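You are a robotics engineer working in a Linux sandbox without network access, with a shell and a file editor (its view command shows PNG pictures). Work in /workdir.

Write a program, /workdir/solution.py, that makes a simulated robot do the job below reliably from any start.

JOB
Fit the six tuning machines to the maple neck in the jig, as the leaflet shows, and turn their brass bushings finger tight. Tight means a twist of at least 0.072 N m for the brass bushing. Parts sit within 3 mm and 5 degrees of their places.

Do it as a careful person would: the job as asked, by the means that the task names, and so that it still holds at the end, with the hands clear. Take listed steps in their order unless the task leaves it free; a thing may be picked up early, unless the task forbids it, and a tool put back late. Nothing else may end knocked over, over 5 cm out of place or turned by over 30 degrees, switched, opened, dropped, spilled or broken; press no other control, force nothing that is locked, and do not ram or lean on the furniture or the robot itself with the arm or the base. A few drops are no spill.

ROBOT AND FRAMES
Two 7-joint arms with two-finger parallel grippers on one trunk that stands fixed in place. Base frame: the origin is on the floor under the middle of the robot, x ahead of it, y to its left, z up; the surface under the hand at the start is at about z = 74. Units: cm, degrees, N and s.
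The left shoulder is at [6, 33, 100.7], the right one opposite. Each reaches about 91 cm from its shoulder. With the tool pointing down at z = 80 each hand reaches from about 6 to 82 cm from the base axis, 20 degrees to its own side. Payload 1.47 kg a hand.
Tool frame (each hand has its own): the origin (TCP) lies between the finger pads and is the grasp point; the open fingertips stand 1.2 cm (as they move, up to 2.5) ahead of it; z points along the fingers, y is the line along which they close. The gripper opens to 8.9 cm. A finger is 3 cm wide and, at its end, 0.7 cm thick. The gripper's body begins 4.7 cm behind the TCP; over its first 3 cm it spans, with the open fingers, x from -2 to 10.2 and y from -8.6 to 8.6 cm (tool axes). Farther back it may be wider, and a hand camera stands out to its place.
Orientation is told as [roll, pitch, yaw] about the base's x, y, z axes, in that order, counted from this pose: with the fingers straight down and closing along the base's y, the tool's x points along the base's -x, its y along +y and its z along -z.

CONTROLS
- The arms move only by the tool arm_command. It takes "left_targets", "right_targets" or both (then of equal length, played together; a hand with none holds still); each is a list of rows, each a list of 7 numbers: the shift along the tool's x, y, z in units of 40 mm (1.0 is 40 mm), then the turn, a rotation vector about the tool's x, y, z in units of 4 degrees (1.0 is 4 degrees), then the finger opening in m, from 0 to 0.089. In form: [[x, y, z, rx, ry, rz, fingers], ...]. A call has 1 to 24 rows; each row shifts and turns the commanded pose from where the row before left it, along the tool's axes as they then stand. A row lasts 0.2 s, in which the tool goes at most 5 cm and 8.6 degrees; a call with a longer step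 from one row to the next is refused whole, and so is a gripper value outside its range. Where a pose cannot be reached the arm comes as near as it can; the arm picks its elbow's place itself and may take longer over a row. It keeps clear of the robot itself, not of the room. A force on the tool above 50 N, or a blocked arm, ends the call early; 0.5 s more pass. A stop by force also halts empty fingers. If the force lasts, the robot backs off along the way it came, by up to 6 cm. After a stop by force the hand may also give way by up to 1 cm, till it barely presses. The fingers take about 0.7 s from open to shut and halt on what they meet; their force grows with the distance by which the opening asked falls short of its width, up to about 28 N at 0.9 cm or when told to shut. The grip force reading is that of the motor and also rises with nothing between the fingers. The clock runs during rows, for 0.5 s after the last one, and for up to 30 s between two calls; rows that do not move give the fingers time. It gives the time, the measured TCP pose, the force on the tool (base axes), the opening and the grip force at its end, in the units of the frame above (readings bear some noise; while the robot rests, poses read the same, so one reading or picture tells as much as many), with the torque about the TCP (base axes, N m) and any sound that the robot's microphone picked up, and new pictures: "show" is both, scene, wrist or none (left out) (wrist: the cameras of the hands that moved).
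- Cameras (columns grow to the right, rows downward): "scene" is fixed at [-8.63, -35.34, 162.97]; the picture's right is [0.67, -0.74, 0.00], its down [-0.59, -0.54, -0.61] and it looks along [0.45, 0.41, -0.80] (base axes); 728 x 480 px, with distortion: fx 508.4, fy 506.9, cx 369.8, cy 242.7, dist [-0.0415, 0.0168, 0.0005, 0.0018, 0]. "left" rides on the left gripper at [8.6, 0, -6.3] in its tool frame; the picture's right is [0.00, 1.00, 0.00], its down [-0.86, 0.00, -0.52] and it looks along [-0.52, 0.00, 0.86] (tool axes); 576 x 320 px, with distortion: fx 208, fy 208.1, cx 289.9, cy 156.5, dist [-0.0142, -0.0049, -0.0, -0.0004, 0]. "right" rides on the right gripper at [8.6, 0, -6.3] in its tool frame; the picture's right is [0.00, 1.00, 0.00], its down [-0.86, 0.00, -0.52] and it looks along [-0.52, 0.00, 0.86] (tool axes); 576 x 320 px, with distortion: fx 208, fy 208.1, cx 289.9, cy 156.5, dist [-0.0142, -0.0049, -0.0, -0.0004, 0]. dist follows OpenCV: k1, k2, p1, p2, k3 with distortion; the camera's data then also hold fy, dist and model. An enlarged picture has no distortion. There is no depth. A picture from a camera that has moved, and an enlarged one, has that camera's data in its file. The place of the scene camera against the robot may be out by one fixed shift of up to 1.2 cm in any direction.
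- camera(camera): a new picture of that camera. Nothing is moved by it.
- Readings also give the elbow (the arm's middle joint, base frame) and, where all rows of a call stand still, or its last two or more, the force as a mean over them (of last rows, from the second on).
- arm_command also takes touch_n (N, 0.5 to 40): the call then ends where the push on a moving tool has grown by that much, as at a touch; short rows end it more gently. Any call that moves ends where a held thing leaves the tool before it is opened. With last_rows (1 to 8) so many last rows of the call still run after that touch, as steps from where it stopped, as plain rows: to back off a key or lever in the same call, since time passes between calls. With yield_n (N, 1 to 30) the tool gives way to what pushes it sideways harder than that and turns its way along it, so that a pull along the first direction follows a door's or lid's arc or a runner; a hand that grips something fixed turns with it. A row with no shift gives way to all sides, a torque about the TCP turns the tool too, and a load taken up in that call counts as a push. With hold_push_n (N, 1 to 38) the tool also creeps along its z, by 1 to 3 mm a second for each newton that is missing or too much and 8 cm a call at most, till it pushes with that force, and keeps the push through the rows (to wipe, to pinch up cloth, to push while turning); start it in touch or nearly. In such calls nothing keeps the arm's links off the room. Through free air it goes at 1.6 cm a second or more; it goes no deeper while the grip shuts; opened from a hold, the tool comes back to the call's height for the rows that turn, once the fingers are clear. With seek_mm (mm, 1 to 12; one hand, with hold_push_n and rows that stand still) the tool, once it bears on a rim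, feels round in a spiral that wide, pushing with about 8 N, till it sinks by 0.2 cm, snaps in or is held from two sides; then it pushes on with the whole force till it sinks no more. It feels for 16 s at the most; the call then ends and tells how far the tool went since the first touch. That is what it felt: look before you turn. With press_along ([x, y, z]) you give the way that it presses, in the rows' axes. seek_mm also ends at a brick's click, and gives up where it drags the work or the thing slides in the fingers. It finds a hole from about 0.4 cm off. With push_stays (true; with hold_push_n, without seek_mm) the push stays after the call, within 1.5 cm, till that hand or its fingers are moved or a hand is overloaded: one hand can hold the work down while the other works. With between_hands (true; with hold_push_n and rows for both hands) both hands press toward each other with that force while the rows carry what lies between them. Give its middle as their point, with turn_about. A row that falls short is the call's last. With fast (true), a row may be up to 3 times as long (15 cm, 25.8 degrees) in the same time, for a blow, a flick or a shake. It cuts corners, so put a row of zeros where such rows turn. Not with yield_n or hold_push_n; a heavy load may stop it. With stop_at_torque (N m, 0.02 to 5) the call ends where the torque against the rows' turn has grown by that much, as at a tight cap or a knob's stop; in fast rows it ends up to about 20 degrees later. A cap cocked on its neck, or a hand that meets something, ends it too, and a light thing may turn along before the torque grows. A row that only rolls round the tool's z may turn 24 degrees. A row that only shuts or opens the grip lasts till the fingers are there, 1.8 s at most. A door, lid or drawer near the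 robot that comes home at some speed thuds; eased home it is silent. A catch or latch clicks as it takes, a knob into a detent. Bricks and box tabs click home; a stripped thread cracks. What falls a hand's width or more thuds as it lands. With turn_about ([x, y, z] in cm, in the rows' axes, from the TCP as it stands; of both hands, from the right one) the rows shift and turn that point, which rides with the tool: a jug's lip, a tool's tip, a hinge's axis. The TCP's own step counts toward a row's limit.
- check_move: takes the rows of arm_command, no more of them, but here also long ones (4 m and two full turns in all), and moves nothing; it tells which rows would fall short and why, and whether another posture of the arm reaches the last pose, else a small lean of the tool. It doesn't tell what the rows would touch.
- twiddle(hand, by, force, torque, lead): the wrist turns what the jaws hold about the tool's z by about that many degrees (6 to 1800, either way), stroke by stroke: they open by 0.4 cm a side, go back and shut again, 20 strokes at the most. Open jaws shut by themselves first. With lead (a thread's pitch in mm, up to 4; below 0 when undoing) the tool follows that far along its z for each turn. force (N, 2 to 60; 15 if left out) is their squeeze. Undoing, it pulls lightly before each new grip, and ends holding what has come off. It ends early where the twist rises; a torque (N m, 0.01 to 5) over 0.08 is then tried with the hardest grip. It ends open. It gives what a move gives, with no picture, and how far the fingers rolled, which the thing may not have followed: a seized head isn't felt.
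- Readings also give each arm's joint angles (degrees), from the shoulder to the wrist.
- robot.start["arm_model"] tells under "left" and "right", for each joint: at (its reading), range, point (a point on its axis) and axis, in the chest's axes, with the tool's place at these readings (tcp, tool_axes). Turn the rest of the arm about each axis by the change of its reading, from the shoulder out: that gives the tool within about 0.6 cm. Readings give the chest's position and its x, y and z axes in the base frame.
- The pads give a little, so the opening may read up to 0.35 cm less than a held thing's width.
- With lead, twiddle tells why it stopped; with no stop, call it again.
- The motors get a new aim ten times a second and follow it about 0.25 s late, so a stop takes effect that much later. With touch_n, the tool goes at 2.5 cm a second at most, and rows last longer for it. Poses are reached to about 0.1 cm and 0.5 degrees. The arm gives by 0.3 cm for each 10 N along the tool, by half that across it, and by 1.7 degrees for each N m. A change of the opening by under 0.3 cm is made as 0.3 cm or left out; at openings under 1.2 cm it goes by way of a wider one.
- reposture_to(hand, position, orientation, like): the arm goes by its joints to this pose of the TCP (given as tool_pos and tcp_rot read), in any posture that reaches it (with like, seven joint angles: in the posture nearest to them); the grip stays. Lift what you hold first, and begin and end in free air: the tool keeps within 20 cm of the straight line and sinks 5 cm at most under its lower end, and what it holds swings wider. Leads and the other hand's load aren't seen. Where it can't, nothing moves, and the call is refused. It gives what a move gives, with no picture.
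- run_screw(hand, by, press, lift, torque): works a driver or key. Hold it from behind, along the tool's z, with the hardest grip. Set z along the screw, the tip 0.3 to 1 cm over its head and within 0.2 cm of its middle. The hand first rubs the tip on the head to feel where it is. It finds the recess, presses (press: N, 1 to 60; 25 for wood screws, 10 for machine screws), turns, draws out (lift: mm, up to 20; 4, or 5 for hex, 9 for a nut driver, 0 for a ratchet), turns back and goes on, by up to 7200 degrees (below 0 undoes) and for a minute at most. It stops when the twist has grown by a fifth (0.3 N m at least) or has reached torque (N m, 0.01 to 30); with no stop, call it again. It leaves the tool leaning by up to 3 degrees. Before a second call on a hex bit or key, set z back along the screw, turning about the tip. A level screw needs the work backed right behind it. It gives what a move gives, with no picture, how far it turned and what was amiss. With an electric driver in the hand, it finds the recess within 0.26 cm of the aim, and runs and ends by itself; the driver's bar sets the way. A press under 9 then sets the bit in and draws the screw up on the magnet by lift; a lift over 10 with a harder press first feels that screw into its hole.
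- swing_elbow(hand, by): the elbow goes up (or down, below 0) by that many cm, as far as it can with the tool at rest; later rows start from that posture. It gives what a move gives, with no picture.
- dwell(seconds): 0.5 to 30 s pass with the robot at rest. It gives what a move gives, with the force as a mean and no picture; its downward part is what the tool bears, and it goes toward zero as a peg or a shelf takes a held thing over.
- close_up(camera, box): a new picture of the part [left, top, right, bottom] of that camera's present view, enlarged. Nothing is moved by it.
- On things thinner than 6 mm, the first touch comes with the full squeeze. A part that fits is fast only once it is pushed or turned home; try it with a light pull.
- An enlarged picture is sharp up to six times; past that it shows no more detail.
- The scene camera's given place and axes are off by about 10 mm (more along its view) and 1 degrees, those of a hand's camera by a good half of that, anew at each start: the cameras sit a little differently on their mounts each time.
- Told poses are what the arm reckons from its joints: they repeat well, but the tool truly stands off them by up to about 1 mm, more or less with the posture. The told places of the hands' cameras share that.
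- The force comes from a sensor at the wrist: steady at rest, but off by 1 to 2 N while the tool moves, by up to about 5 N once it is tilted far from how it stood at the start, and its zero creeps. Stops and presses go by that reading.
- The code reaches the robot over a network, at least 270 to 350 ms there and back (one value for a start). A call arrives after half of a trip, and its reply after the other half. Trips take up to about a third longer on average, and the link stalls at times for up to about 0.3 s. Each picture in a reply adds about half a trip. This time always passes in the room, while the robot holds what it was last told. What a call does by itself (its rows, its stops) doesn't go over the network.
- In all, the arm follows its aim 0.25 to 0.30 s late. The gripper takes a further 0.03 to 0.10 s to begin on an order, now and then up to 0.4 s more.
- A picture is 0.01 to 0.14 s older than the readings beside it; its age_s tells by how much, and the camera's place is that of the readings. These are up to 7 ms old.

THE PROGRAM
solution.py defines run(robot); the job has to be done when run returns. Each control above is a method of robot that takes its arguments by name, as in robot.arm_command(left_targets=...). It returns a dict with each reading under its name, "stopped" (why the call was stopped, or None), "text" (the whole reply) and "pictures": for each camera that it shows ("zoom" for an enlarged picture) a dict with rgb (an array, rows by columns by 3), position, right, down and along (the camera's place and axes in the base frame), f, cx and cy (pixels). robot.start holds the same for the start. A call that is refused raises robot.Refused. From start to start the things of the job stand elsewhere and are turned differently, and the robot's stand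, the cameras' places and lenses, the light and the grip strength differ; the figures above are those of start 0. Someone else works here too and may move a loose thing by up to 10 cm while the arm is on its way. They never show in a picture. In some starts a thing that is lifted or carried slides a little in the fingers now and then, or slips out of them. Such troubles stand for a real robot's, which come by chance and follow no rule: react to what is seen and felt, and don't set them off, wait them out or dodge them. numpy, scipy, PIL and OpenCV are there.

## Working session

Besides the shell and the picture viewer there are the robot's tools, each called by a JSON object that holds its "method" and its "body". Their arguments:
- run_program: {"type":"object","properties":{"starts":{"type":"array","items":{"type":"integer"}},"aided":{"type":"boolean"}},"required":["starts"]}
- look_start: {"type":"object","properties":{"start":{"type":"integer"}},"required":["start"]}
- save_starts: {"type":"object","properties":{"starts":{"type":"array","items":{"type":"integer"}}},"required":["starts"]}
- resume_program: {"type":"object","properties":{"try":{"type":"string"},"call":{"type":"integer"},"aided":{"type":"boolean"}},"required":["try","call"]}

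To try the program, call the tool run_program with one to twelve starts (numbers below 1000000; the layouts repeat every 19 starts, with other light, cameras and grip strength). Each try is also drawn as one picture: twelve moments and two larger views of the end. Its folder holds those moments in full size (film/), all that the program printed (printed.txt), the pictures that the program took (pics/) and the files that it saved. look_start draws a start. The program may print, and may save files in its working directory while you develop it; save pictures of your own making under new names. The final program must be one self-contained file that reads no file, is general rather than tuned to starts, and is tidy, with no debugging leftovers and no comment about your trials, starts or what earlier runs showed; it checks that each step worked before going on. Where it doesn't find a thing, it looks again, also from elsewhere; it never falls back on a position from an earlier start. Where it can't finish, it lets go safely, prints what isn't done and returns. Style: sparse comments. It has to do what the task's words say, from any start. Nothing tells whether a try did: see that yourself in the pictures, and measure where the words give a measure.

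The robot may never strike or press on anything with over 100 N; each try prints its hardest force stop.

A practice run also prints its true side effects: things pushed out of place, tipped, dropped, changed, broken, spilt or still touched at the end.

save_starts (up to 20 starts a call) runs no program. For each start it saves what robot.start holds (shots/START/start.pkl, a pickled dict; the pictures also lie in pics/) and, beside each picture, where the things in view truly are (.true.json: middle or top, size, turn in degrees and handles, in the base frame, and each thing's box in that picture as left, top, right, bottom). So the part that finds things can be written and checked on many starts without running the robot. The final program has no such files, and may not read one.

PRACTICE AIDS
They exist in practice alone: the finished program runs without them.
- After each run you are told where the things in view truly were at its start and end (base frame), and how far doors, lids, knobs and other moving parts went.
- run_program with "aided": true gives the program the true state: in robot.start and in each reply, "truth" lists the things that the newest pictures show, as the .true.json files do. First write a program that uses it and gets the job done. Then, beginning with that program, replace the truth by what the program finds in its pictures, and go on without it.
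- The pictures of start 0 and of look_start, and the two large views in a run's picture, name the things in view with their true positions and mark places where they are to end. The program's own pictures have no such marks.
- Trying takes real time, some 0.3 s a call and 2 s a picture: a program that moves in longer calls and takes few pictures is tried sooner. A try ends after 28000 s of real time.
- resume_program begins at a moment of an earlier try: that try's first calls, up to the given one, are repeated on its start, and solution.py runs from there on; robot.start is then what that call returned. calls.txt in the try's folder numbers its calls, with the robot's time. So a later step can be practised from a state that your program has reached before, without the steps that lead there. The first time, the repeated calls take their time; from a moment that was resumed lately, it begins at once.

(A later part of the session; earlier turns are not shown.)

View /tmp/m.png

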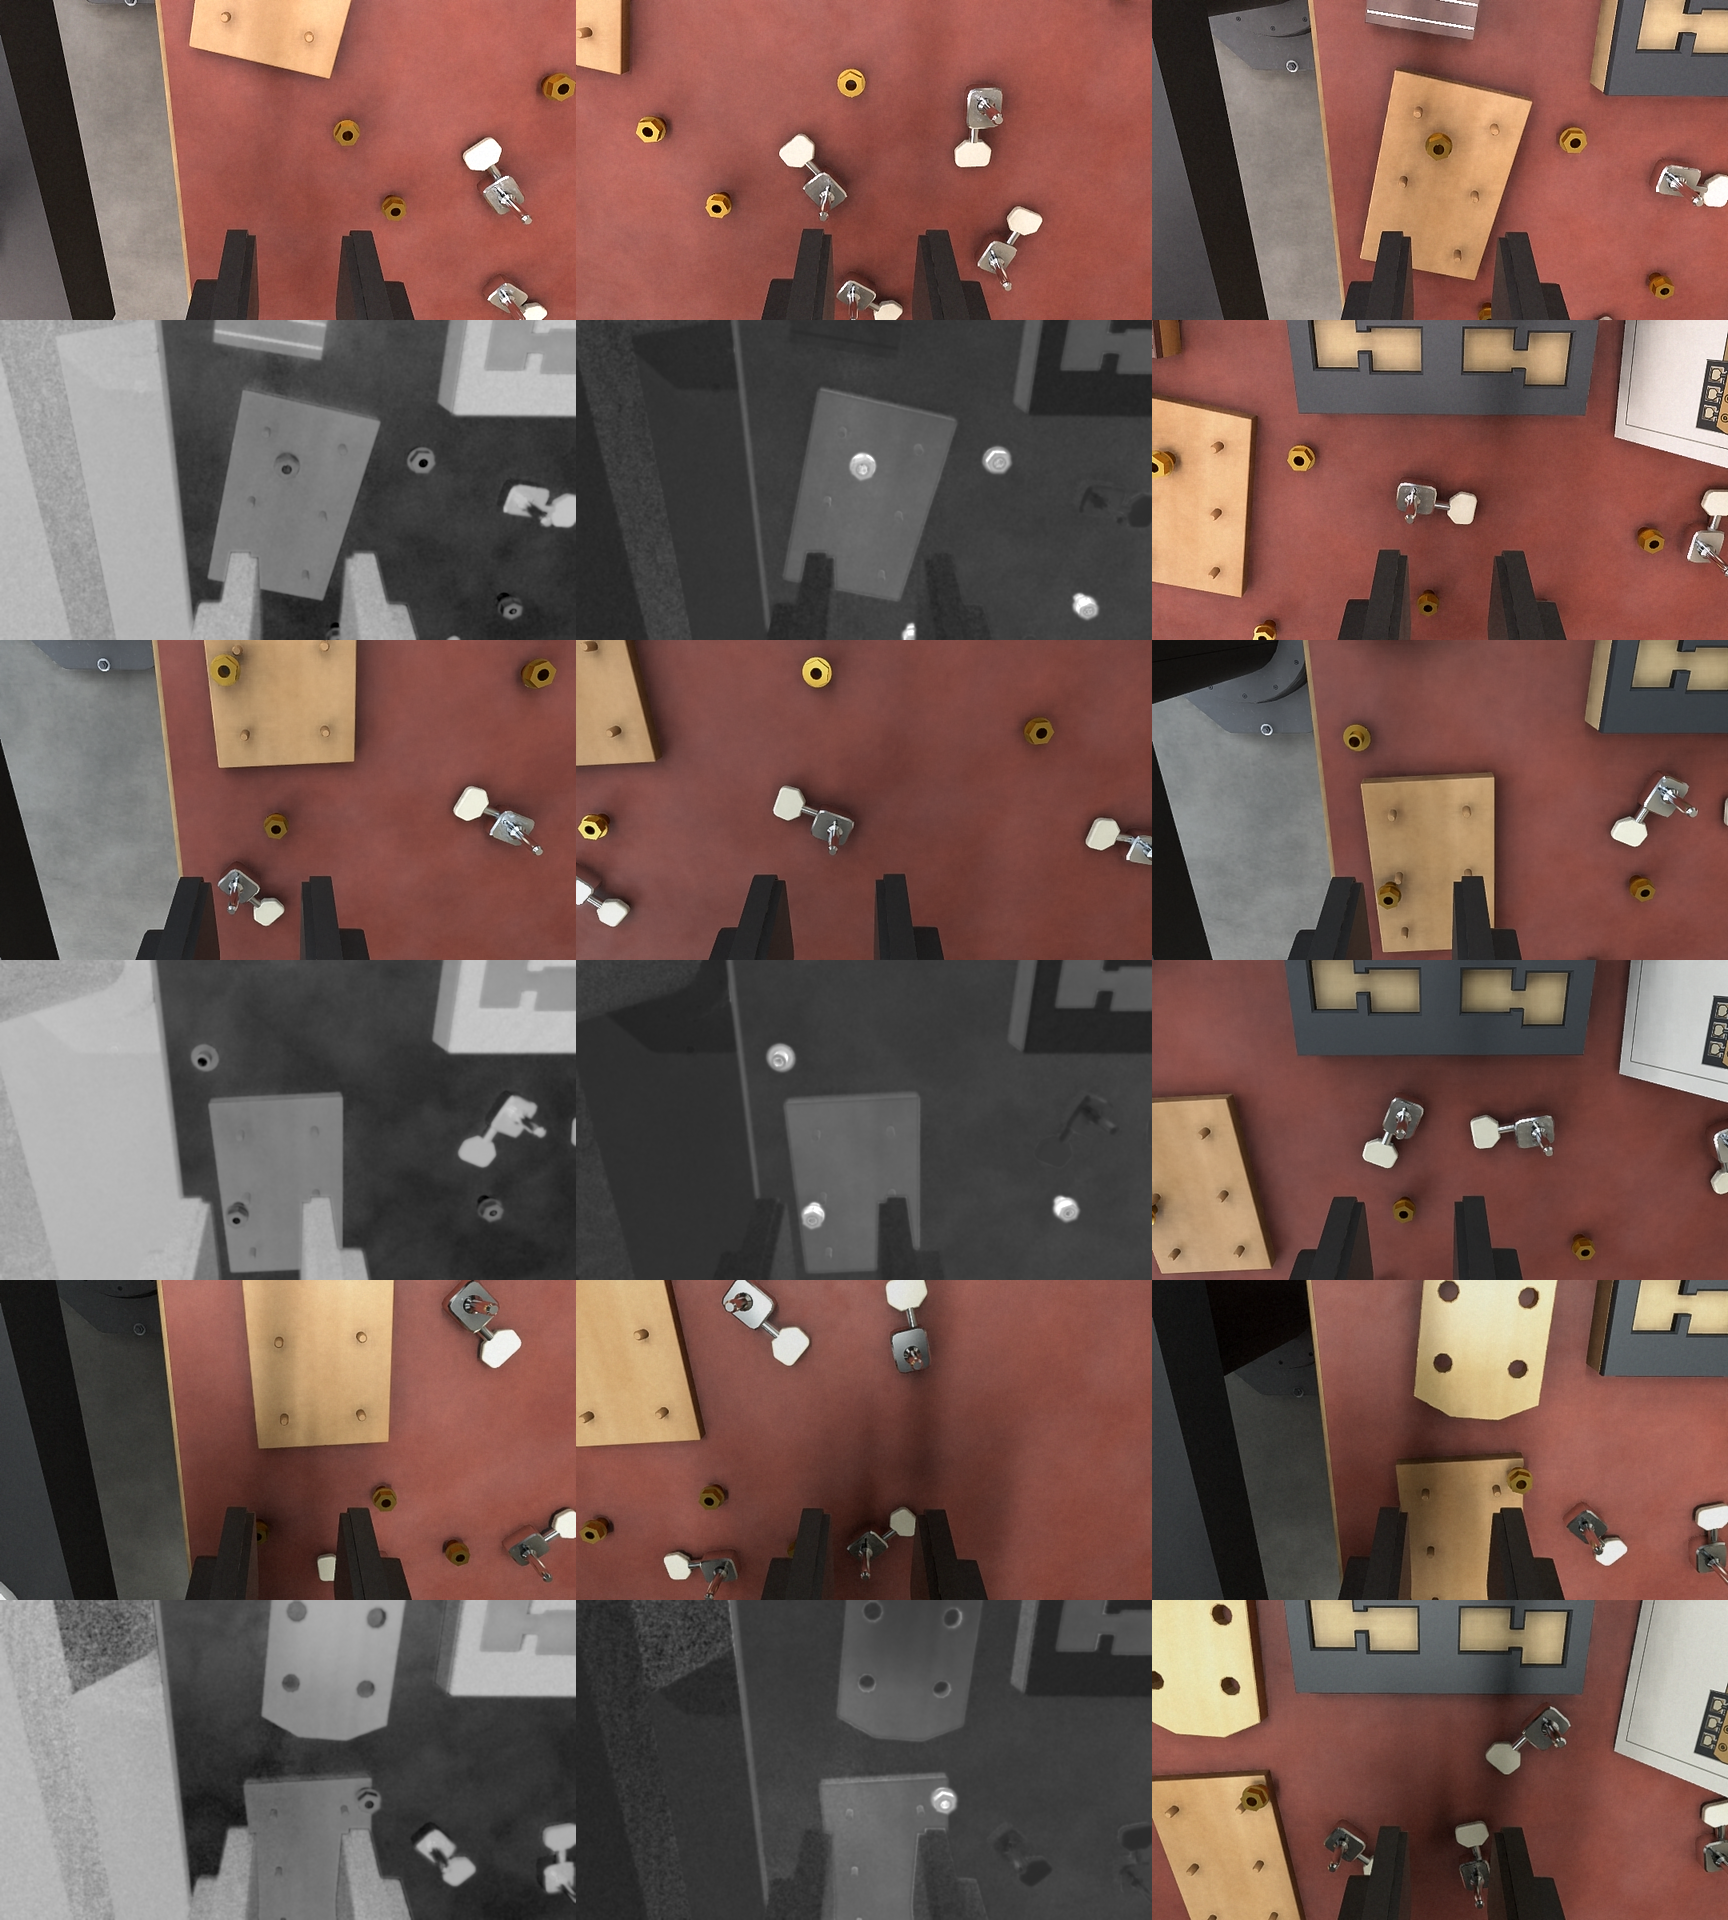

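{"method": "run_program", "body": {"starts": [104,106,107,109,110,111,99,100,101,102,103,105], "aided": true}}

```text
start 104: the program ran to its end; ended at 203 s after 96 calls; force stops 0; side effects: none; picture: runs/016_start104/film.png
truly, at the start (base frame, cm): maple neck middle [27.6, 31.8, 75.4], turned -92.0 degrees; tuning machine middle [38.2, -11.0, 75.9], turned 173.0 degrees; tuning machine middle [36.1, -23.3, 75.9], turned 179.0 degrees; tuning machine middle [42.8, -21.4, 75.9], turned 32.0 degrees; tuning machine middle [42.8, 0.1, 75.9], turned 78.0 degrees; tuning machine middle [49.8, -9.0, 75.9], turned 84.0 degrees; tuning machine middle [50.4, 3.6, 75.9], turned -128.0 degrees; brass bushing middle [36.2, 30.1, 74.7], turned -81.0 degrees; brass bushing middle [66.4, -1.9, 74.7], turned -155.0 degrees; brass bushing middle [56.1, -9.7, 74.7], turned 85.0 degrees; brass bushing middle [52.1, -13.5, 74.7], turned -47.0 degrees; brass bushing middle [36.2, 0.4, 74.7], turned 124.0 degrees; brass bushing middle [42.8, -8.5, 74.7], turned 107.0 degrees; leaflet middle [64.5, 23.0, 87.3], turned -90.0 degrees; small peg board middle [28.5, -6.0, 74.9], turned -90.0 degrees
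truly, at the end (base frame, cm): maple neck middle [27.6, 31.8, 75.4], turned -92.0 degrees; tuning machine middle [38.2, -11.0, 75.9], turned 173.0 degrees; tuning machine middle [36.1, -23.3, 75.9], turned 179.0 degrees; tuning machine middle [42.8, -21.4, 75.9], turned 32.0 degrees; tuning machine middle [42.8, 0.1, 75.9], turned 78.0 degrees; tuning machine middle [49.8, -9.0, 75.9], turned 84.0 degrees; tuning machine middle [50.4, 3.6, 75.9], turned -128.0 degrees; brass bushing middle [36.2, 30.1, 74.7], turned -81.0 degrees; brass bushing middle [66.4, -1.9, 74.7], turned -155.0 degrees; brass bushing middle [56.1, -9.7, 74.7], turned 85.0 degrees; brass bushing middle [52.1, -13.5, 74.7], turned -47.0 degrees; brass bushing middle [36.2, 0.4, 74.7], turned 124.0 degrees; brass bushing middle [42.8, -8.5, 74.7], turned 107.0 degrees
left [ 0.12  0.15 -0.12  0.63  0.3   0.45] [43.51 13.31 73.94] [-0.02  0.1  -0.08] [-0.5052991   0.18532157]
right [ 0.29  0.24 -0.3   0.63  0.2  -0.23] [43.43 13.21 74.1 ] [-0.03  0.16 -0.25] [-0.46071684  0.05903363]
edges [-23.   30.5 -51.5  71. ] leaflet [55.  23.1 74.1] -0.11284476413005748 71.0 75.53242111206055
tile -14 22 the right arm did not get where it was sent (it fell short)
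close [36.2, 30.1, 74.7] the right arm did not get where it was sent (it fell short)
close [36.2, 30.1, 74.7] the right arm did not get where it was sent (it fell short)
clock 201.7 real 207.88790845870972 34

start 106: the program ran to its end; ended at 198 s after 98 calls; force stops 0; side effects: none; picture: runs/016_start106/film.png
truly, at the start (base frame, cm): maple neck middle [35.4, 29.3, 75.4], turned -100.0 degrees; tuning machine middle [39.9, -38.0, 75.9], turned -120.0 degrees; tuning machine middle [32.8, -37.2, 75.9], turned -79.0 degrees; tuning machine middle [53.2, -19.8, 75.9], turned 4.0 degrees; tuning machine middle [54.6, -29.3, 75.9], turned -92.0 degrees; tuning machine middle [47.0, -28.0, 75.9], turned -137.0 degrees; tuning machine middle [47.3, -19.3, 75.9], turned -144.0 degrees; brass bushing middle [45.8, -14.2, 74.7], turned -90.0 degrees; brass bushing middle [58.7, -22.2, 74.7], turned -170.0 degrees; brass bushing middle [28.5, -10.0, 74.7], turned 163.0 degrees; brass bushing middle [40.7, -22.7, 74.7], turned 1.0 degrees; brass bushing middle [35.3, -4.5, 74.7], turned -99.0 degrees; brass bushing middle [41.5, -18.1, 74.7], turned -43.0 degrees; leaflet middle [68.1, 8.4, 87.3], turned -91.0 degrees; small peg board middle [33.5, -21.0, 74.9], turned -90.0 degrees
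truly, at the end (base frame, cm): maple neck middle [35.4, 29.3, 75.4], turned -100.0 degrees; tuning machine middle [39.9, -38.0, 75.9], turned -120.0 degrees; tuning machine middle [32.8, -37.2, 75.9], turned -79.0 degrees; tuning machine middle [53.2, -19.8, 75.9], turned 4.0 degrees; tuning machine middle [54.6, -29.3, 75.9], turned -92.0 degrees; tuning machine middle [47.0, -28.0, 75.9], turned -137.0 degrees; tuning machine middle [47.3, -19.3, 75.9], turned -144.0 degrees; brass bushing middle [45.8, -14.2, 74.7], turned -90.0 degrees; brass bushing middle [58.7, -22.2, 74.7], turned -170.0 degrees; brass bushing middle [28.5, -10.0, 74.7], turned 163.0 degrees; brass bushing middle [40.7, -22.7, 74.7], turned 1.0 degrees; brass bushing middle [35.3, -4.5, 74.7], turned -99.0 degrees; brass bushing middle [41.5, -18.1, 74.7], turned -43.0 degrees; small peg board middle [33.5, -21.0, 74.9], turned -90.0 degrees
left [ 0.14 -0.28 -0.5   0.27 -0.16  0.01] [48.55 -1.76 74.  ] [ 0.07  0.07 -0.25] [-0.57309484  0.15095806]
right [ 0.06 -0.08  0.33 -0.07 -0.02 -0.17] [48.51 -1.83 74.11] [ 0.    0.09 -0.  ] [-0.39910555  0.07956553]
edges [-23.5  30.5 -51.5  71. ] leaflet [58.5  8.5 74.1] -0.7792791151338455 79.4 85.19008445739746
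clock 196.5 real 212.710618019104 37

start 107: the program ran to its end; ended at 195 s after 98 calls; force stops 0; side effects: none; picture: runs/016_start107/film.png
truly, at the start (base frame, cm): maple neck middle [43.0, 22.9, 75.4], turned -85.0 degrees; tuning machine middle [52.6, -13.4, 75.9], turned -118.0 degrees; tuning machine middle [61.8, -27.8, 75.9], turned -156.0 degrees; tuning machine middle [52.2, -22.5, 75.9], turned 11.0 degrees; tuning machine middle [79.3, -17.8, 75.9], turned 117.0 degrees; tuning machine middle [47.9, -38.2, 75.9], turned -149.0 degrees; tuning machine middle [65.1, -39.9, 75.9], turned -157.0 degrees; brass bushing middle [68.4, -24.3, 74.7], turned 20.0 degrees; brass bushing middle [54.4, -40.2, 74.7], turned 92.0 degrees; brass bushing middle [42.1, -10.7, 74.7], turned 132.0 degrees; brass bushing middle [38.1, -10.7, 74.7], turned -6.0 degrees; brass bushing middle [70.6, -16.5, 74.7], turned -80.0 degrees; brass bushing middle [67.9, -30.4, 74.7], turned 33.0 degrees; small peg board middle [43.5, -21.0, 74.9], turned -90.0 degrees; leaflet middle [76.1, 17.3, 87.3], turned -82.0 degrees
truly, at the end (base frame, cm): maple neck middle [43.0, 22.9, 75.4], turned -85.0 degrees; tuning machine middle [52.6, -13.4, 75.9], turned -118.0 degrees; tuning machine middle [61.8, -27.8, 75.9], turned -156.0 degrees; tuning machine middle [52.2, -22.5, 75.9], turned 11.0 degrees; tuning machine middle [79.3, -17.8, 75.9], turned 117.0 degrees; tuning machine middle [47.9, -38.2, 75.9], turned -149.0 degrees; tuning machine middle [65.1, -39.9, 75.9], turned -157.0 degrees; brass bushing middle [68.4, -24.3, 74.7], turned 20.0 degrees; brass bushing middle [54.4, -40.2, 74.7], turned 92.0 degrees; brass bushing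 middle [42.1, -10.7, 74.7], turned 132.0 degrees; brass bushing middle [38.1, -10.7, 74.7], turned -6.0 degrees; brass bushing middle [70.6, -16.5, 74.7], turned -80.0 degrees; brass bushing middle [67.9, -30.4, 74.7], turned 33.0 degrees; small peg board middle [43.5, -21.0, 74.9], turned -90.0 degrees
left [ 0.32  0.39 -0.26  0.16  0.06  0.33] [58.4  -1.87 73.98] [-0.02  0.08 -0.66] [-0.4974141   0.14160204]
right [ 0.67  1.55 -0.43  0.62  0.14  0.05] [58.48 -1.77 74.1 ] [ 0.    0.08 -0.2 ] [-0.5085678   0.14698839]
edges [-23.5  31.  -51.5  71. ] leaflet [66.8 15.8 74.1] 7.1486396169691675 88.0 96.58857560157776
clock 194.3 real 201.60437726974487 37

start 109: the program ran to its end; ended at 212 s after 102 calls; force stops 0; side effects: none; picture: runs/016_start109/film.png
truly, at the start (base frame, cm): maple neck middle [36.1, 36.3, 75.4], turned -90.0 degrees; tuning machine middle [38.6, 1.4, 75.9], turned -80.0 degrees; tuning machine middle [77.7, -15.5, 75.9], turned -91.0 degrees; tuning machine middle [66.8, -11.5, 75.9], turned 96.0 degrees; tuning machine middle [49.8, -5.5, 75.9], turned 106.0 degrees; tuning machine middle [42.6, -28.4, 75.9], turned 144.0 degrees; tuning machine middle [45.9, -13.4, 75.9], turned -2.0 degrees; brass bushing middle [51.3, -15.2, 74.7], turned -6.0 degrees; brass bushing middle [59.4, -4.3, 74.7], turned 51.0 degrees; brass bushing middle [49.8, -0.1, 74.7], turned 131.0 degrees; brass bushing middle [57.9, -12.3, 74.7], turned 36.0 degrees; brass bushing middle [55.9, -8.4, 74.7], turned -109.0 degrees; brass bushing middle [55.9, -24.0, 74.7], turned -130.0 degrees; small peg board middle [38.5, -11.0, 74.9], turned -90.0 degrees; leaflet middle [73.0, 13.8, 87.3], turned -89.0 degrees
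truly, at the end (base frame, cm): maple neck middle [36.1, 36.3, 75.4], turned -90.0 degrees; tuning machine middle [46.0, -2.2, 75.9], turned -92.0 degrees; tuning machine middle [77.7, -15.5, 75.9], turned -91.0 degrees; tuning machine middle [66.8, -11.5, 75.9], turned 96.0 degrees; tuning machine middle [49.8, -5.5, 75.9], turned 106.0 degrees; tuning machine middle [42.6, -28.4, 75.9], turned 144.0 degrees; tuning machine middle [45.9, -13.4, 75.9], turned -2.0 degrees; brass bushing middle [51.3, -15.2, 74.7], turned -6.0 degrees; brass bushing middle [59.4, -4.3, 74.7], turned 51.0 degrees; brass bushing middle [49.8, -0.1, 74.7], turned 131.0 degrees; brass bushing middle [57.9, -12.3, 74.7], turned 36.0 degrees; brass bushing middle [55.9, -8.4, 74.7], turned -109.0 degrees; brass bushing middle [55.9, -24.0, 74.7], turned -130.0 degrees
left [ 0.96  0.01 -0.86  0.34 -0.33  1.71] [53.57  8.26 74.05] [ 0.12 -0.14 -1.67] [-0.5514889   0.09567976]
right [ 0.12  0.04 -0.39  0.36  0.33  0.06] [53.47  8.21 74.1 ] [-0.03  0.03 -0.36] [-0.48534584  0.05374956]
edges [-24.   30.5 -51.8  71. ] leaflet [63.6 13.  74.1] 1.157227321414487 71.9 80.11861634254456
clock 210.5 real 211.14609479904175 37

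start 110: the program ran to its end; ended at 176 s after 95 calls; force stops 0; side effects: none; picture: runs/016_start110/film.png
truly, at the start (base frame, cm): maple neck middle [34.2, 29.9, 75.4], turned -90.0 degrees; tuning machine middle [48.7, -26.8, 75.9], turned 166.0 degrees; tuning machine middle [31.9, -6.8, 75.9], turned 147.0 degrees; tuning machine middle [62.6, -15.2, 75.9], turned -137.0 degrees; tuning machine middle [39.0, -7.2, 75.9], turned 96.0 degrees; tuning machine middle [56.6, -23.3, 75.9], turned 17.0 degrees; tuning machine middle [48.7, -13.2, 75.9], turned -76.0 degrees; brass bushing middle [41.3, -22.9, 74.7], turned -70.0 degrees; brass bushing middle [44.2, -28.9, 74.7], turned 145.0 degrees; brass bushing middle [53.8, -6.9, 74.7], turned -13.0 degrees; brass bushing middle [30.2, -19.6, 75.7], turned -105.0 degrees; brass bushing middle [33.4, -15.3, 75.7], turned -25.0 degrees; brass bushing middle [45.5, -6.6, 74.7], turned -160.0 degrees; small peg board middle [33.1, -20.7, 74.9], turned -80.0 degrees; leaflet middle [67.1, 11.9, 87.3], turned -87.0 degrees
truly, at the end (base frame, cm): maple neck middle [34.2, 29.9, 75.4], turned -90.0 degrees; tuning machine middle [48.7, -26.8, 75.9], turned 166.0 degrees; tuning machine middle [31.9, -6.8, 75.9], turned 147.0 degrees; tuning machine middle [62.6, -15.2, 75.9], turned -137.0 degrees; tuning machine middle [39.0, -7.2, 75.9], turned 96.0 degrees; tuning machine middle [56.6, -23.3, 75.9], turned 17.0 degrees; tuning machine middle [48.7, -13.2, 75.9], turned -76.0 degrees; brass bushing middle [41.3, -22.9, 74.7], turned -70.0 degrees; brass bushing middle [44.2, -28.9, 74.7], turned 145.0 degrees; brass bushing middle [53.8, -6.9, 74.7], turned -13.0 degrees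; brass bushing middle [30.2, -19.6, 75.7], turned -105.0 degrees; brass bushing middle [33.4, -15.3, 75.7], turned -25.0 degrees; brass bushing middle [45.5, -6.6, 74.7], turned -160.0 degrees; small peg board middle [33.1, -20.7, 74.9], turned -80.0 degrees
left [ 0.15  0.04 -0.33  0.01 -0.41  0.29] [48.46  3.15 74.11] [ 0.03 -0.05 -0.41] [-0.48741674  0.08699322]
right [ 0.19 -0.44  0.45  0.06  0.75 -0.26] [48.54  3.12 74.13] [-0.12 -0.01  0.28] [-0.4593165   0.06578684]
edges [-23.5  30.5 -52.   71. ] leaflet [57.5 11.3 74.1] 3.2084142584218585 76.6 77.54052662849426
clock 175.1 real 196.75478601455688 37

start 111: the program ran to its end; ended at 195 s after 97 calls; force stops 0; side effects: none; picture: runs/016_start111/film.png
truly, at the start (base frame, cm): maple neck middle [33.8, 19.1, 75.4], turned -90.0 degrees; tuning machine middle [62.8, -21.2, 75.9], turned 136.0 degrees; tuning machine middle [41.1, -40.7, 75.9], turned 142.0 degrees; tuning machine middle [53.3, -17.3, 75.9], turned 177.0 degrees; tuning machine middle [68.4, -14.6, 75.9], turned 118.0 degrees; tuning machine middle [51.9, -35.5, 75.9], turned 104.0 degrees; tuning machine middle [44.7, -22.0, 75.9], turned 94.0 degrees; brass bushing middle [50.1, -10.2, 74.7], turned 138.0 degrees; brass bushing middle [52.4, -29.0, 74.7], turned 54.0 degrees; brass bushing middle [26.7, -2.7, 74.7], turned -118.0 degrees; brass bushing middle [32.6, -27.2, 75.7], turned -95.0 degrees; brass bushing middle [40.2, 15.4, 74.7], turned -88.0 degrees; brass bushing middle [43.4, -14.1, 74.7], turned 50.0 degrees; leaflet middle [68.6, 11.1, 87.3], turned -92.0 degrees; small peg board middle [34.1, -21.3, 74.9], turned -110.0 degrees
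truly, at the end (base frame, cm): maple neck middle [33.8, 19.1, 75.4], turned -90.0 degrees; tuning machine middle [62.8, -21.2, 75.9], turned 136.0 degrees; tuning machine middle [41.1, -40.7, 75.9], turned 142.0 degrees; tuning machine middle [53.3, -17.3, 75.9], turned 177.0 degrees; tuning machine middle [68.4, -14.6, 75.9], turned 118.0 degrees; tuning machine middle [51.9, -35.5, 75.9], turned 104.0 degrees; tuning machine middle [44.7, -22.0, 75.9], turned 94.0 degrees; brass bushing middle [50.1, -10.2, 74.7], turned 138.0 degrees; brass bushing middle [52.4, -29.0, 74.7], turned 54.0 degrees; brass bushing middle [26.7, -2.7, 74.7], turned -118.0 degrees; brass bushing middle [32.6, -27.2, 75.7], turned -95.0 degrees; brass bushing middle [40.2, 15.4, 74.7], turned -88.0 degrees; brass bushing middle [43.4, -14.1, 74.7], turned 50.0 degrees; small peg board middle [34.1, -21.3, 74.9], turned -110.0 degrees
left [ 0.4   0.75 -0.47 -0.17  0.29 -0.04] [48.46 -1.7  74.03] [-0.02  0.04  0.43] [-0.44757652  0.05640864]
right [ 0.42  0.09 -0.72 -0.15 -0.15 -0.26] [48.47 -1.78 74.1 ] [0.02 0.1  0.93] [-0.44461155  0.06942701]
edges [-23.5  30.5 -51.5  71. ] leaflet [58.7 11.5 74.1] -0.843422736982489 75.0 80.98861885070801
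clock 193.9 real 209.46676445007324 37

start 99: the program ran to its end; ended at 196 s after 99 calls; force stops 0; side effects: none; picture: runs/016_start99/film.png
truly, at the start (base frame, cm): maple neck middle [41.9, 26.7, 75.4], turned -93.0 degrees; tuning machine middle [52.3, -21.2, 75.9], turned 176.0 degrees; tuning machine middle [51.8, -29.9, 75.9], turned -130.0 degrees; tuning machine middle [69.9, -27.7, 75.9], turned 68.0 degrees; tuning machine middle [42.1, -28.9, 75.9], turned 147.0 degrees; tuning machine middle [64.9, -17.1, 75.9], turned 86.0 degrees; tuning machine middle [52.3, -8.4, 75.9], turned 174.0 degrees; brass bushing middle [37.6, -14.9, 74.7], turned -112.0 degrees; brass bushing middle [58.2, -17.0, 74.7], turned 155.0 degrees; brass bushing middle [51.8, -13.7, 74.7], turned -123.0 degrees; brass bushing middle [50.9, 12.7, 74.7], turned 80.0 degrees; brass bushing middle [37.4, -6.5, 74.7], turned 40.0 degrees; brass bushing middle [72.1, -18.0, 74.7], turned -172.0 degrees; small peg board middle [43.5, -16.0, 74.9], turned -90.0 degrees; leaflet middle [77.6, 10.4, 87.3], turned -87.0 degrees
truly, at the end (base frame, cm): maple neck middle [41.9, 26.7, 75.4], turned -93.0 degrees; tuning machine middle [52.3, -21.2, 75.9], turned 176.0 degrees; tuning machine middle [51.8, -29.9, 75.9], turned -130.0 degrees; tuning machine middle [69.9, -27.7, 75.9], turned 68.0 degrees; tuning machine middle [42.1, -28.9, 75.9], turned 147.0 degrees; tuning machine middle [64.9, -17.1, 75.9], turned 86.0 degrees; tuning machine middle [52.3, -8.4, 75.9], turned 174.0 degrees; brass bushing middle [37.6, -14.9, 74.7], turned -112.0 degrees; brass bushing middle [58.2, -17.0, 74.7], turned 155.0 degrees; brass bushing middle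 [51.8, -13.7, 74.7], turned -123.0 degrees; brass bushing middle [50.9, 12.7, 74.7], turned 80.0 degrees; brass bushing middle [37.4, -6.5, 74.7], turned 40.0 degrees; brass bushing middle [72.1, -18.0, 74.7], turned -172.0 degrees
left [ 0.14  0.16  0.56  0.44 -0.27 -0.15] [58.55  3.07 73.97] [-0.02 -0.06  0.6 ] [-0.54165125  0.16328478]
right [ 0.28 -0.12  0.17  0.62  0.68 -0.64] [58.52  3.19 74.1 ] [-0.03  0.05  0.23] [-0.48857737  0.12954521]
edges [-23.   30.5 -51.5  71. ] leaflet [68.1 10.  74.1] 3.2740373393290163 77.9 86.67290163040161
clock 195.1 real 220.7072582244873 37

start 100: the program ran to its end; ended at 196 s after 98 calls; force stops 0; side effects: none; picture: runs/016_start100/film.png
truly, at the start (base frame, cm): maple neck middle [33.4, 26.3, 75.4], turned -85.0 degrees; tuning machine middle [42.1, -14.8, 75.9], turned -48.0 degrees; tuning machine middle [35.1, -31.1, 75.9], turned 154.0 degrees; tuning machine middle [43.5, -31.1, 75.9], turned -98.0 degrees; tuning machine middle [60.9, -12.4, 75.9], turned 10.0 degrees; tuning machine middle [51.8, -13.0, 75.9], turned -68.0 degrees; tuning machine middle [44.1, -7.8, 75.9], turned 109.0 degrees; brass bushing middle [59.0, -25.8, 74.7], turned 73.0 degrees; brass bushing middle [38.7, -23.4, 74.7], turned 5.0 degrees; brass bushing middle [42.6, -19.8, 74.7], turned -178.0 degrees; brass bushing middle [30.3, -22.2, 74.7], turned 42.0 degrees; brass bushing middle [52.9, -5.9, 74.7], turned 167.0 degrees; brass bushing middle [30.3, -9.0, 75.7], turned 97.0 degrees; small peg board middle [33.7, -10.4, 74.9], turned -90.0 degrees; leaflet middle [68.9, 14.3, 87.3], turned -93.0 degrees
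truly, at the end (base frame, cm): maple neck middle [33.4, 26.3, 75.4], turned -85.0 degrees; tuning machine middle [42.1, -14.8, 75.9], turned -48.0 degrees; tuning machine middle [35.1, -31.1, 75.9], turned 154.0 degrees; tuning machine middle [43.5, -31.1, 75.9], turned -98.0 degrees; tuning machine middle [60.9, -12.4, 75.9], turned 10.0 degrees; tuning machine middle [51.8, -13.0, 75.9], turned -68.0 degrees; tuning machine middle [44.1, -7.8, 75.9], turned 109.0 degrees; brass bushing middle [59.0, -25.8, 74.7], turned 73.0 degrees; brass bushing middle [38.7, -23.4, 74.7], turned 5.0 degrees; brass bushing middle [42.6, -19.8, 74.7], turned -178.0 degrees; brass bushing middle [30.3, -22.2, 74.7], turned 42.0 degrees; brass bushing middle [52.9, -5.9, 74.7], turned 167.0 degrees; brass bushing middle [30.3, -9.0, 75.7], turned 97.0 degrees
left [ 0.09  0.02 -1.08 -0.53 -0.09 -0.66] [48.53  3.27 74.02] [-0.02  0.04  0.82] [-0.45745516  0.07236624]
right [-0.08  0.3  -0.8  -0.39 -0.07 -0.46] [48.51  3.23 74.15] [0.04 0.05 0.81] [-0.4343214   0.04927397]
edges [-23.5  30.5 -51.5  71.5] leaflet [59.1 15.  74.2] -1.8394085314910085 72.5 82.91025424003601
clock 194.8 real 208.00878405570984 37

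start 101: the program ran to its end; ended at 196 s after 99 calls; force stops 0; side effects: none; picture: runs/016_start101/film.png
truly, at the start (base frame, cm): maple neck middle [31.6, 26.6, 75.4], turned 80.0 degrees; tuning machine middle [45.8, -20.3, 75.9], turned 82.0 degrees; tuning machine middle [44.7, -31.7, 75.9], turned 117.0 degrees; tuning machine middle [41.7, -41.0, 75.9], turned -154.0 degrees; tuning machine middle [27.9, -39.5, 75.9], turned 148.0 degrees; tuning machine middle [61.9, -28.6, 75.9], turned -13.0 degrees; tuning machine middle [53.6, -34.7, 75.9], turned 101.0 degrees; brass bushing middle [57.5, -22.7, 74.7], turned 27.0 degrees; brass bushing middle [32.7, -7.6, 74.7], turned -35.0 degrees; brass bushing middle [53.6, -24.4, 74.7], turned -117.0 degrees; brass bushing middle [42.0, -25.2, 74.7], turned 55.0 degrees; brass bushing middle [26.3, -24.0, 75.7], turned -108.0 degrees; brass bushing middle [28.5, -12.8, 74.7], turned 82.0 degrees; leaflet middle [62.3, 5.2, 87.3], turned -90.0 degrees; small peg board middle [26.1, -27.7, 74.9], turned -90.0 degrees
truly, at the end (base frame, cm): maple neck middle [31.6, 26.6, 75.4], turned 80.0 degrees; tuning machine middle [45.8, -20.3, 75.9], turned 82.0 degrees; tuning machine middle [44.7, -31.7, 75.9], turned 117.0 degrees; tuning machine middle [41.7, -41.0, 75.9], turned -154.0 degrees; tuning machine middle [27.9, -39.5, 75.9], turned 148.0 degrees; tuning machine middle [61.9, -28.6, 75.9], turned -13.0 degrees; tuning machine middle [53.6, -34.7, 75.9], turned 101.0 degrees; brass bushing middle [57.5, -22.7, 74.7], turned 27.0 degrees; brass bushing middle [32.7, -7.6, 74.7], turned -35.0 degrees; brass bushing middle [53.6, -24.4, 74.7], turned -117.0 degrees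; brass bushing middle [42.0, -25.2, 74.7], turned 55.0 degrees; brass bushing middle [26.3, -24.0, 75.7], turned -108.0 degrees; brass bushing middle [28.5, -12.8, 74.7], turned 82.0 degrees; small peg board middle [26.1, -27.7, 74.9], turned -90.0 degrees; leaflet middle [62.3, 5.2, 87.3], turned -90.0 degrees
left [ 0.06  0.3   1.24 -0.26  0.64  0.14] [43.58 -6.81 73.97] [ 0.12 -0.05  0.22] [-0.494349    0.11282301]
right [-0.04  0.15  1.47  0.52 -1.17  0.09] [43.47 -6.82 74.09] [-0.07  0.04  0.4 ] [-0.46708393  0.0796113 ]
edges [-23.   30.5 -51.5  71. ] leaflet [52.7  5.1 74.1] 1.1075720577527919 71.4 77.77037954330444
clock 195.0 real 207.45874643325806 37

start 102: the program ran to its end; ended at 206 s after 97 calls; force stops 0; side effects: none; picture: runs/016_start102/film.png
truly, at the start (base frame, cm): maple neck middle [31.5, 42.8, 75.4], turned 88.0 degrees; tuning machine middle [42.2, -1.4, 75.9], turned -119.0 degrees; tuning machine middle [62.4, -16.6, 75.9], turned 2.0 degrees; tuning machine middle [46.7, -9.3, 75.9], turned -1.0 degrees; tuning machine middle [52.2, -1.4, 75.9], turned -93.0 degrees; tuning machine middle [55.8, -16.2, 75.9], turned -56.0 degrees; tuning machine middle [60.8, -4.5, 75.9], turned 65.0 degrees; brass bushing middle [49.8, 3.3, 74.7], turned -178.0 degrees; brass bushing middle [38.8, -20.8, 74.7], turned 108.0 degrees; brass bushing middle [46.2, -16.7, 74.7], turned -77.0 degrees; brass bushing middle [28.4, -15.4, 74.7], turned 99.0 degrees; brass bushing middle [53.2, 3.5, 74.7], turned -147.0 degrees; brass bushing middle [40.6, 23.5, 74.7], turned 157.0 degrees; small peg board middle [33.5, -6.0, 74.9], turned -90.0 degrees; leaflet middle [67.5, 21.9, 87.3], turned -86.0 degrees
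truly, at the end (base frame, cm): maple neck middle [31.5, 42.8, 75.4], turned 88.0 degrees; tuning machine middle [42.2, -1.4, 75.9], turned -119.0 degrees; tuning machine middle [62.4, -16.6, 75.9], turned 2.0 degrees; tuning machine middle [46.7, -9.3, 75.9], turned -1.0 degrees; tuning machine middle [52.2, -1.4, 75.9], turned -93.0 degrees; tuning machine middle [55.8, -16.2, 75.9], turned -56.0 degrees; tuning machine middle [60.8, -4.5, 75.9], turned 65.0 degrees; brass bushing middle [49.8, 3.3, 74.7], turned -178.0 degrees; brass bushing middle [38.8, -20.8, 74.7], turned 108.0 degrees; brass bushing middle [46.2, -16.7, 74.7], turned -77.0 degrees; brass bushing middle [28.4, -15.4, 74.7], turned 99.0 degrees; brass bushing middle [53.2, 3.5, 74.7], turned -147.0 degrees; brass bushing middle [40.6, 23.5, 74.7], turned 157.0 degrees; small peg board middle [33.5, -6.0, 74.9], turned -90.0 degrees; leaflet middle [67.5, 21.9, 87.3], turned -86.0 degrees
left [ 0.09 -0.24  0.23  0.34  0.02  0.32] [48.5  13.31 73.98] [-0.04 -0.01 -0.22] [-0.5293002   0.13473797]
right [ 0.61 -0.16  0.47 -0.03 -0.84  1.29] [48.54 13.26 74.16] [-0.06 -0.2  -0.8 ] [-0.4906199   0.11751461]
edges [-23.5  31.  -52.   71. ] leaflet [58.5 21.2 74.2] 2.4699943469822725 76.9 85.05849051475525
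tile -14 22 the right arm did not get where it was sent (it fell short)
clock 205.3 real 226.07005262374878 36

start 103: the program ran to its end; ended at 194 s after 94 calls; force stops 0; side effects: none; picture: runs/016_start103/film.png
truly, at the start (base frame, cm): maple neck middle [32.6, 39.8, 75.4], turned -85.0 degrees; tuning machine middle [50.6, 0.5, 75.9], turned 163.0 degrees; tuning machine middle [34.1, 4.3, 75.9], turned -93.0 degrees; tuning machine middle [55.2, -19.5, 75.9], turned 113.0 degrees; tuning machine middle [64.1, -2.9, 75.9], turned -168.0 degrees; tuning machine middle [38.0, -21.8, 75.9], turned -118.0 degrees; tuning machine middle [29.1, -19.3, 75.9], turned 27.0 degrees; brass bushing middle [44.7, -14.0, 74.7], turned 69.0 degrees; brass bushing middle [50.7, -10.2, 74.7], turned -156.0 degrees; brass bushing middle [43.4, -4.1, 74.7], turned 2.0 degrees; brass bushing middle [40.1, 7.5, 74.7], turned 33.0 degrees; brass bushing middle [48.4, -17.0, 74.7], turned -97.0 degrees; brass bushing middle [53.9, -5.1, 74.7], turned 69.0 degrees; small peg board middle [33.5, -6.0, 74.9], turned -90.0 degrees
truly, at the end (base frame, cm): maple neck middle [32.6, 39.8, 75.4], turned -85.0 degrees; tuning machine middle [50.6, 0.5, 75.9], turned 163.0 degrees; tuning machine middle [34.1, 4.3, 75.9], turned -93.0 degrees; tuning machine middle [55.2, -19.5, 75.9], turned 113.0 degrees; tuning machine middle [64.1, -2.9, 75.9], turned -168.0 degrees; tuning machine middle [38.0, -21.8, 75.9], turned -118.0 degrees; tuning machine middle [29.1, -19.3, 75.9], turned 27.0 degrees; brass bushing middle [44.7, -14.0, 74.7], turned 69.0 degrees; brass bushing middle [50.7, -10.2, 74.7], turned -156.0 degrees; brass bushing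 middle [43.4, -4.1, 74.7], turned 2.0 degrees; brass bushing middle [40.1, 7.5, 74.7], turned 33.0 degrees; brass bushing middle [48.4, -17.0, 74.7], turned -97.0 degrees; brass bushing middle [53.9, -5.1, 74.7], turned 69.0 degrees
left [-0.02  0.16 -0.56  0.03 -0.32 -0.12] [48.55 13.19 74.06] [-0.05  0.04  0.27] [-0.53351164  0.15417004]
right [-0.31 -0.35  0.58 -0.2   0.01  0.39] [48.54 13.09 74.02] [-0.21 -0.    0.53] [-0.48314047  0.11918879]
edges [-23.5  30.5 -52.   71.5] leaflet [58.8 28.  74. ] 1.255834561987501 72.6 81.64490866661072
tile -14 22 the right arm did not get where it was sent (it fell short)
clock 192.8 real 199.262601852417 36

start 105: the program ran to its end; ended at 202 s after 97 calls; force stops 0; side effects: none; picture: runs/016_start105/film.png
truly, at the start (base frame, cm): maple neck middle [38.5, 19.6, 75.4], turned -90.0 degrees; tuning machine middle [46.4, 10.9, 75.9], turned 174.0 degrees; tuning machine middle [35.3, -35.1, 75.9], turned -106.0 degrees; tuning machine middle [52.8, -23.6, 75.9], turned -70.0 degrees; tuning machine middle [67.7, -19.7, 75.9], turned -109.0 degrees; tuning machine middle [46.5, -27.6, 75.9], turned 174.0 degrees; tuning machine middle [68.0, -33.3, 75.9], turned 83.0 degrees; brass bushing middle [31.4, -22.5, 74.7], turned 124.0 degrees; brass bushing middle [47.1, -17.8, 74.7], turned 87.0 degrees; brass bushing middle [64.3, -14.0, 74.7], turned 135.0 degrees; brass bushing middle [51.6, -32.5, 74.7], turned 119.0 degrees; brass bushing middle [31.3, 3.2, 74.7], turned 77.0 degrees; brass bushing middle [49.3, -12.9, 74.7], turned -47.0 degrees; leaflet middle [73.5, 11.3, 87.3], turned -88.0 degrees; small peg board middle [38.5, -21.0, 74.9], turned -90.0 degrees
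truly, at the end (base frame, cm): maple neck middle [38.5, 19.6, 75.4], turned -90.0 degrees; tuning machine middle [46.4, 10.9, 75.9], turned 174.0 degrees; tuning machine middle [35.3, -35.1, 75.9], turned -106.0 degrees; tuning machine middle [52.8, -23.6, 75.9], turned -70.0 degrees; tuning machine middle [67.7, -19.7, 75.9], turned -109.0 degrees; tuning machine middle [46.5, -27.6, 75.9], turned 174.0 degrees; tuning machine middle [68.0, -33.3, 75.9], turned 83.0 degrees; brass bushing middle [31.4, -22.5, 74.7], turned 124.0 degrees; brass bushing middle [47.1, -17.8, 74.7], turned 87.0 degrees; brass bushing middle [64.3, -14.0, 74.7], turned 135.0 degrees; brass bushing middle [51.6, -32.5, 74.7], turned 119.0 degrees; brass bushing middle [31.3, 3.2, 74.7], turned 77.0 degrees; brass bushing middle [49.3, -12.9, 74.7], turned -47.0 degrees; small peg board middle [38.5, -21.0, 74.9], turned -90.0 degrees
left [-0.2   0.3   0.97 -0.44  0.17 -0.37] [53.44 -1.86 73.97] [-0.06 -0.01  0.06] [-0.5326991   0.16193008]
right [ 0.1   0.18 -0.45  0.13  0.55 -0.57] [53.51 -1.82 74.08] [-0.04 -0.02  0.56] [-0.4658804   0.11390543]
edges [-23.5  30.5 -51.5  71. ] leaflet [63.9 11.  74.1] 2.6644220843185398 75.7 80.55826473236084
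clock 201.0 real 212.0651867389679 37
```

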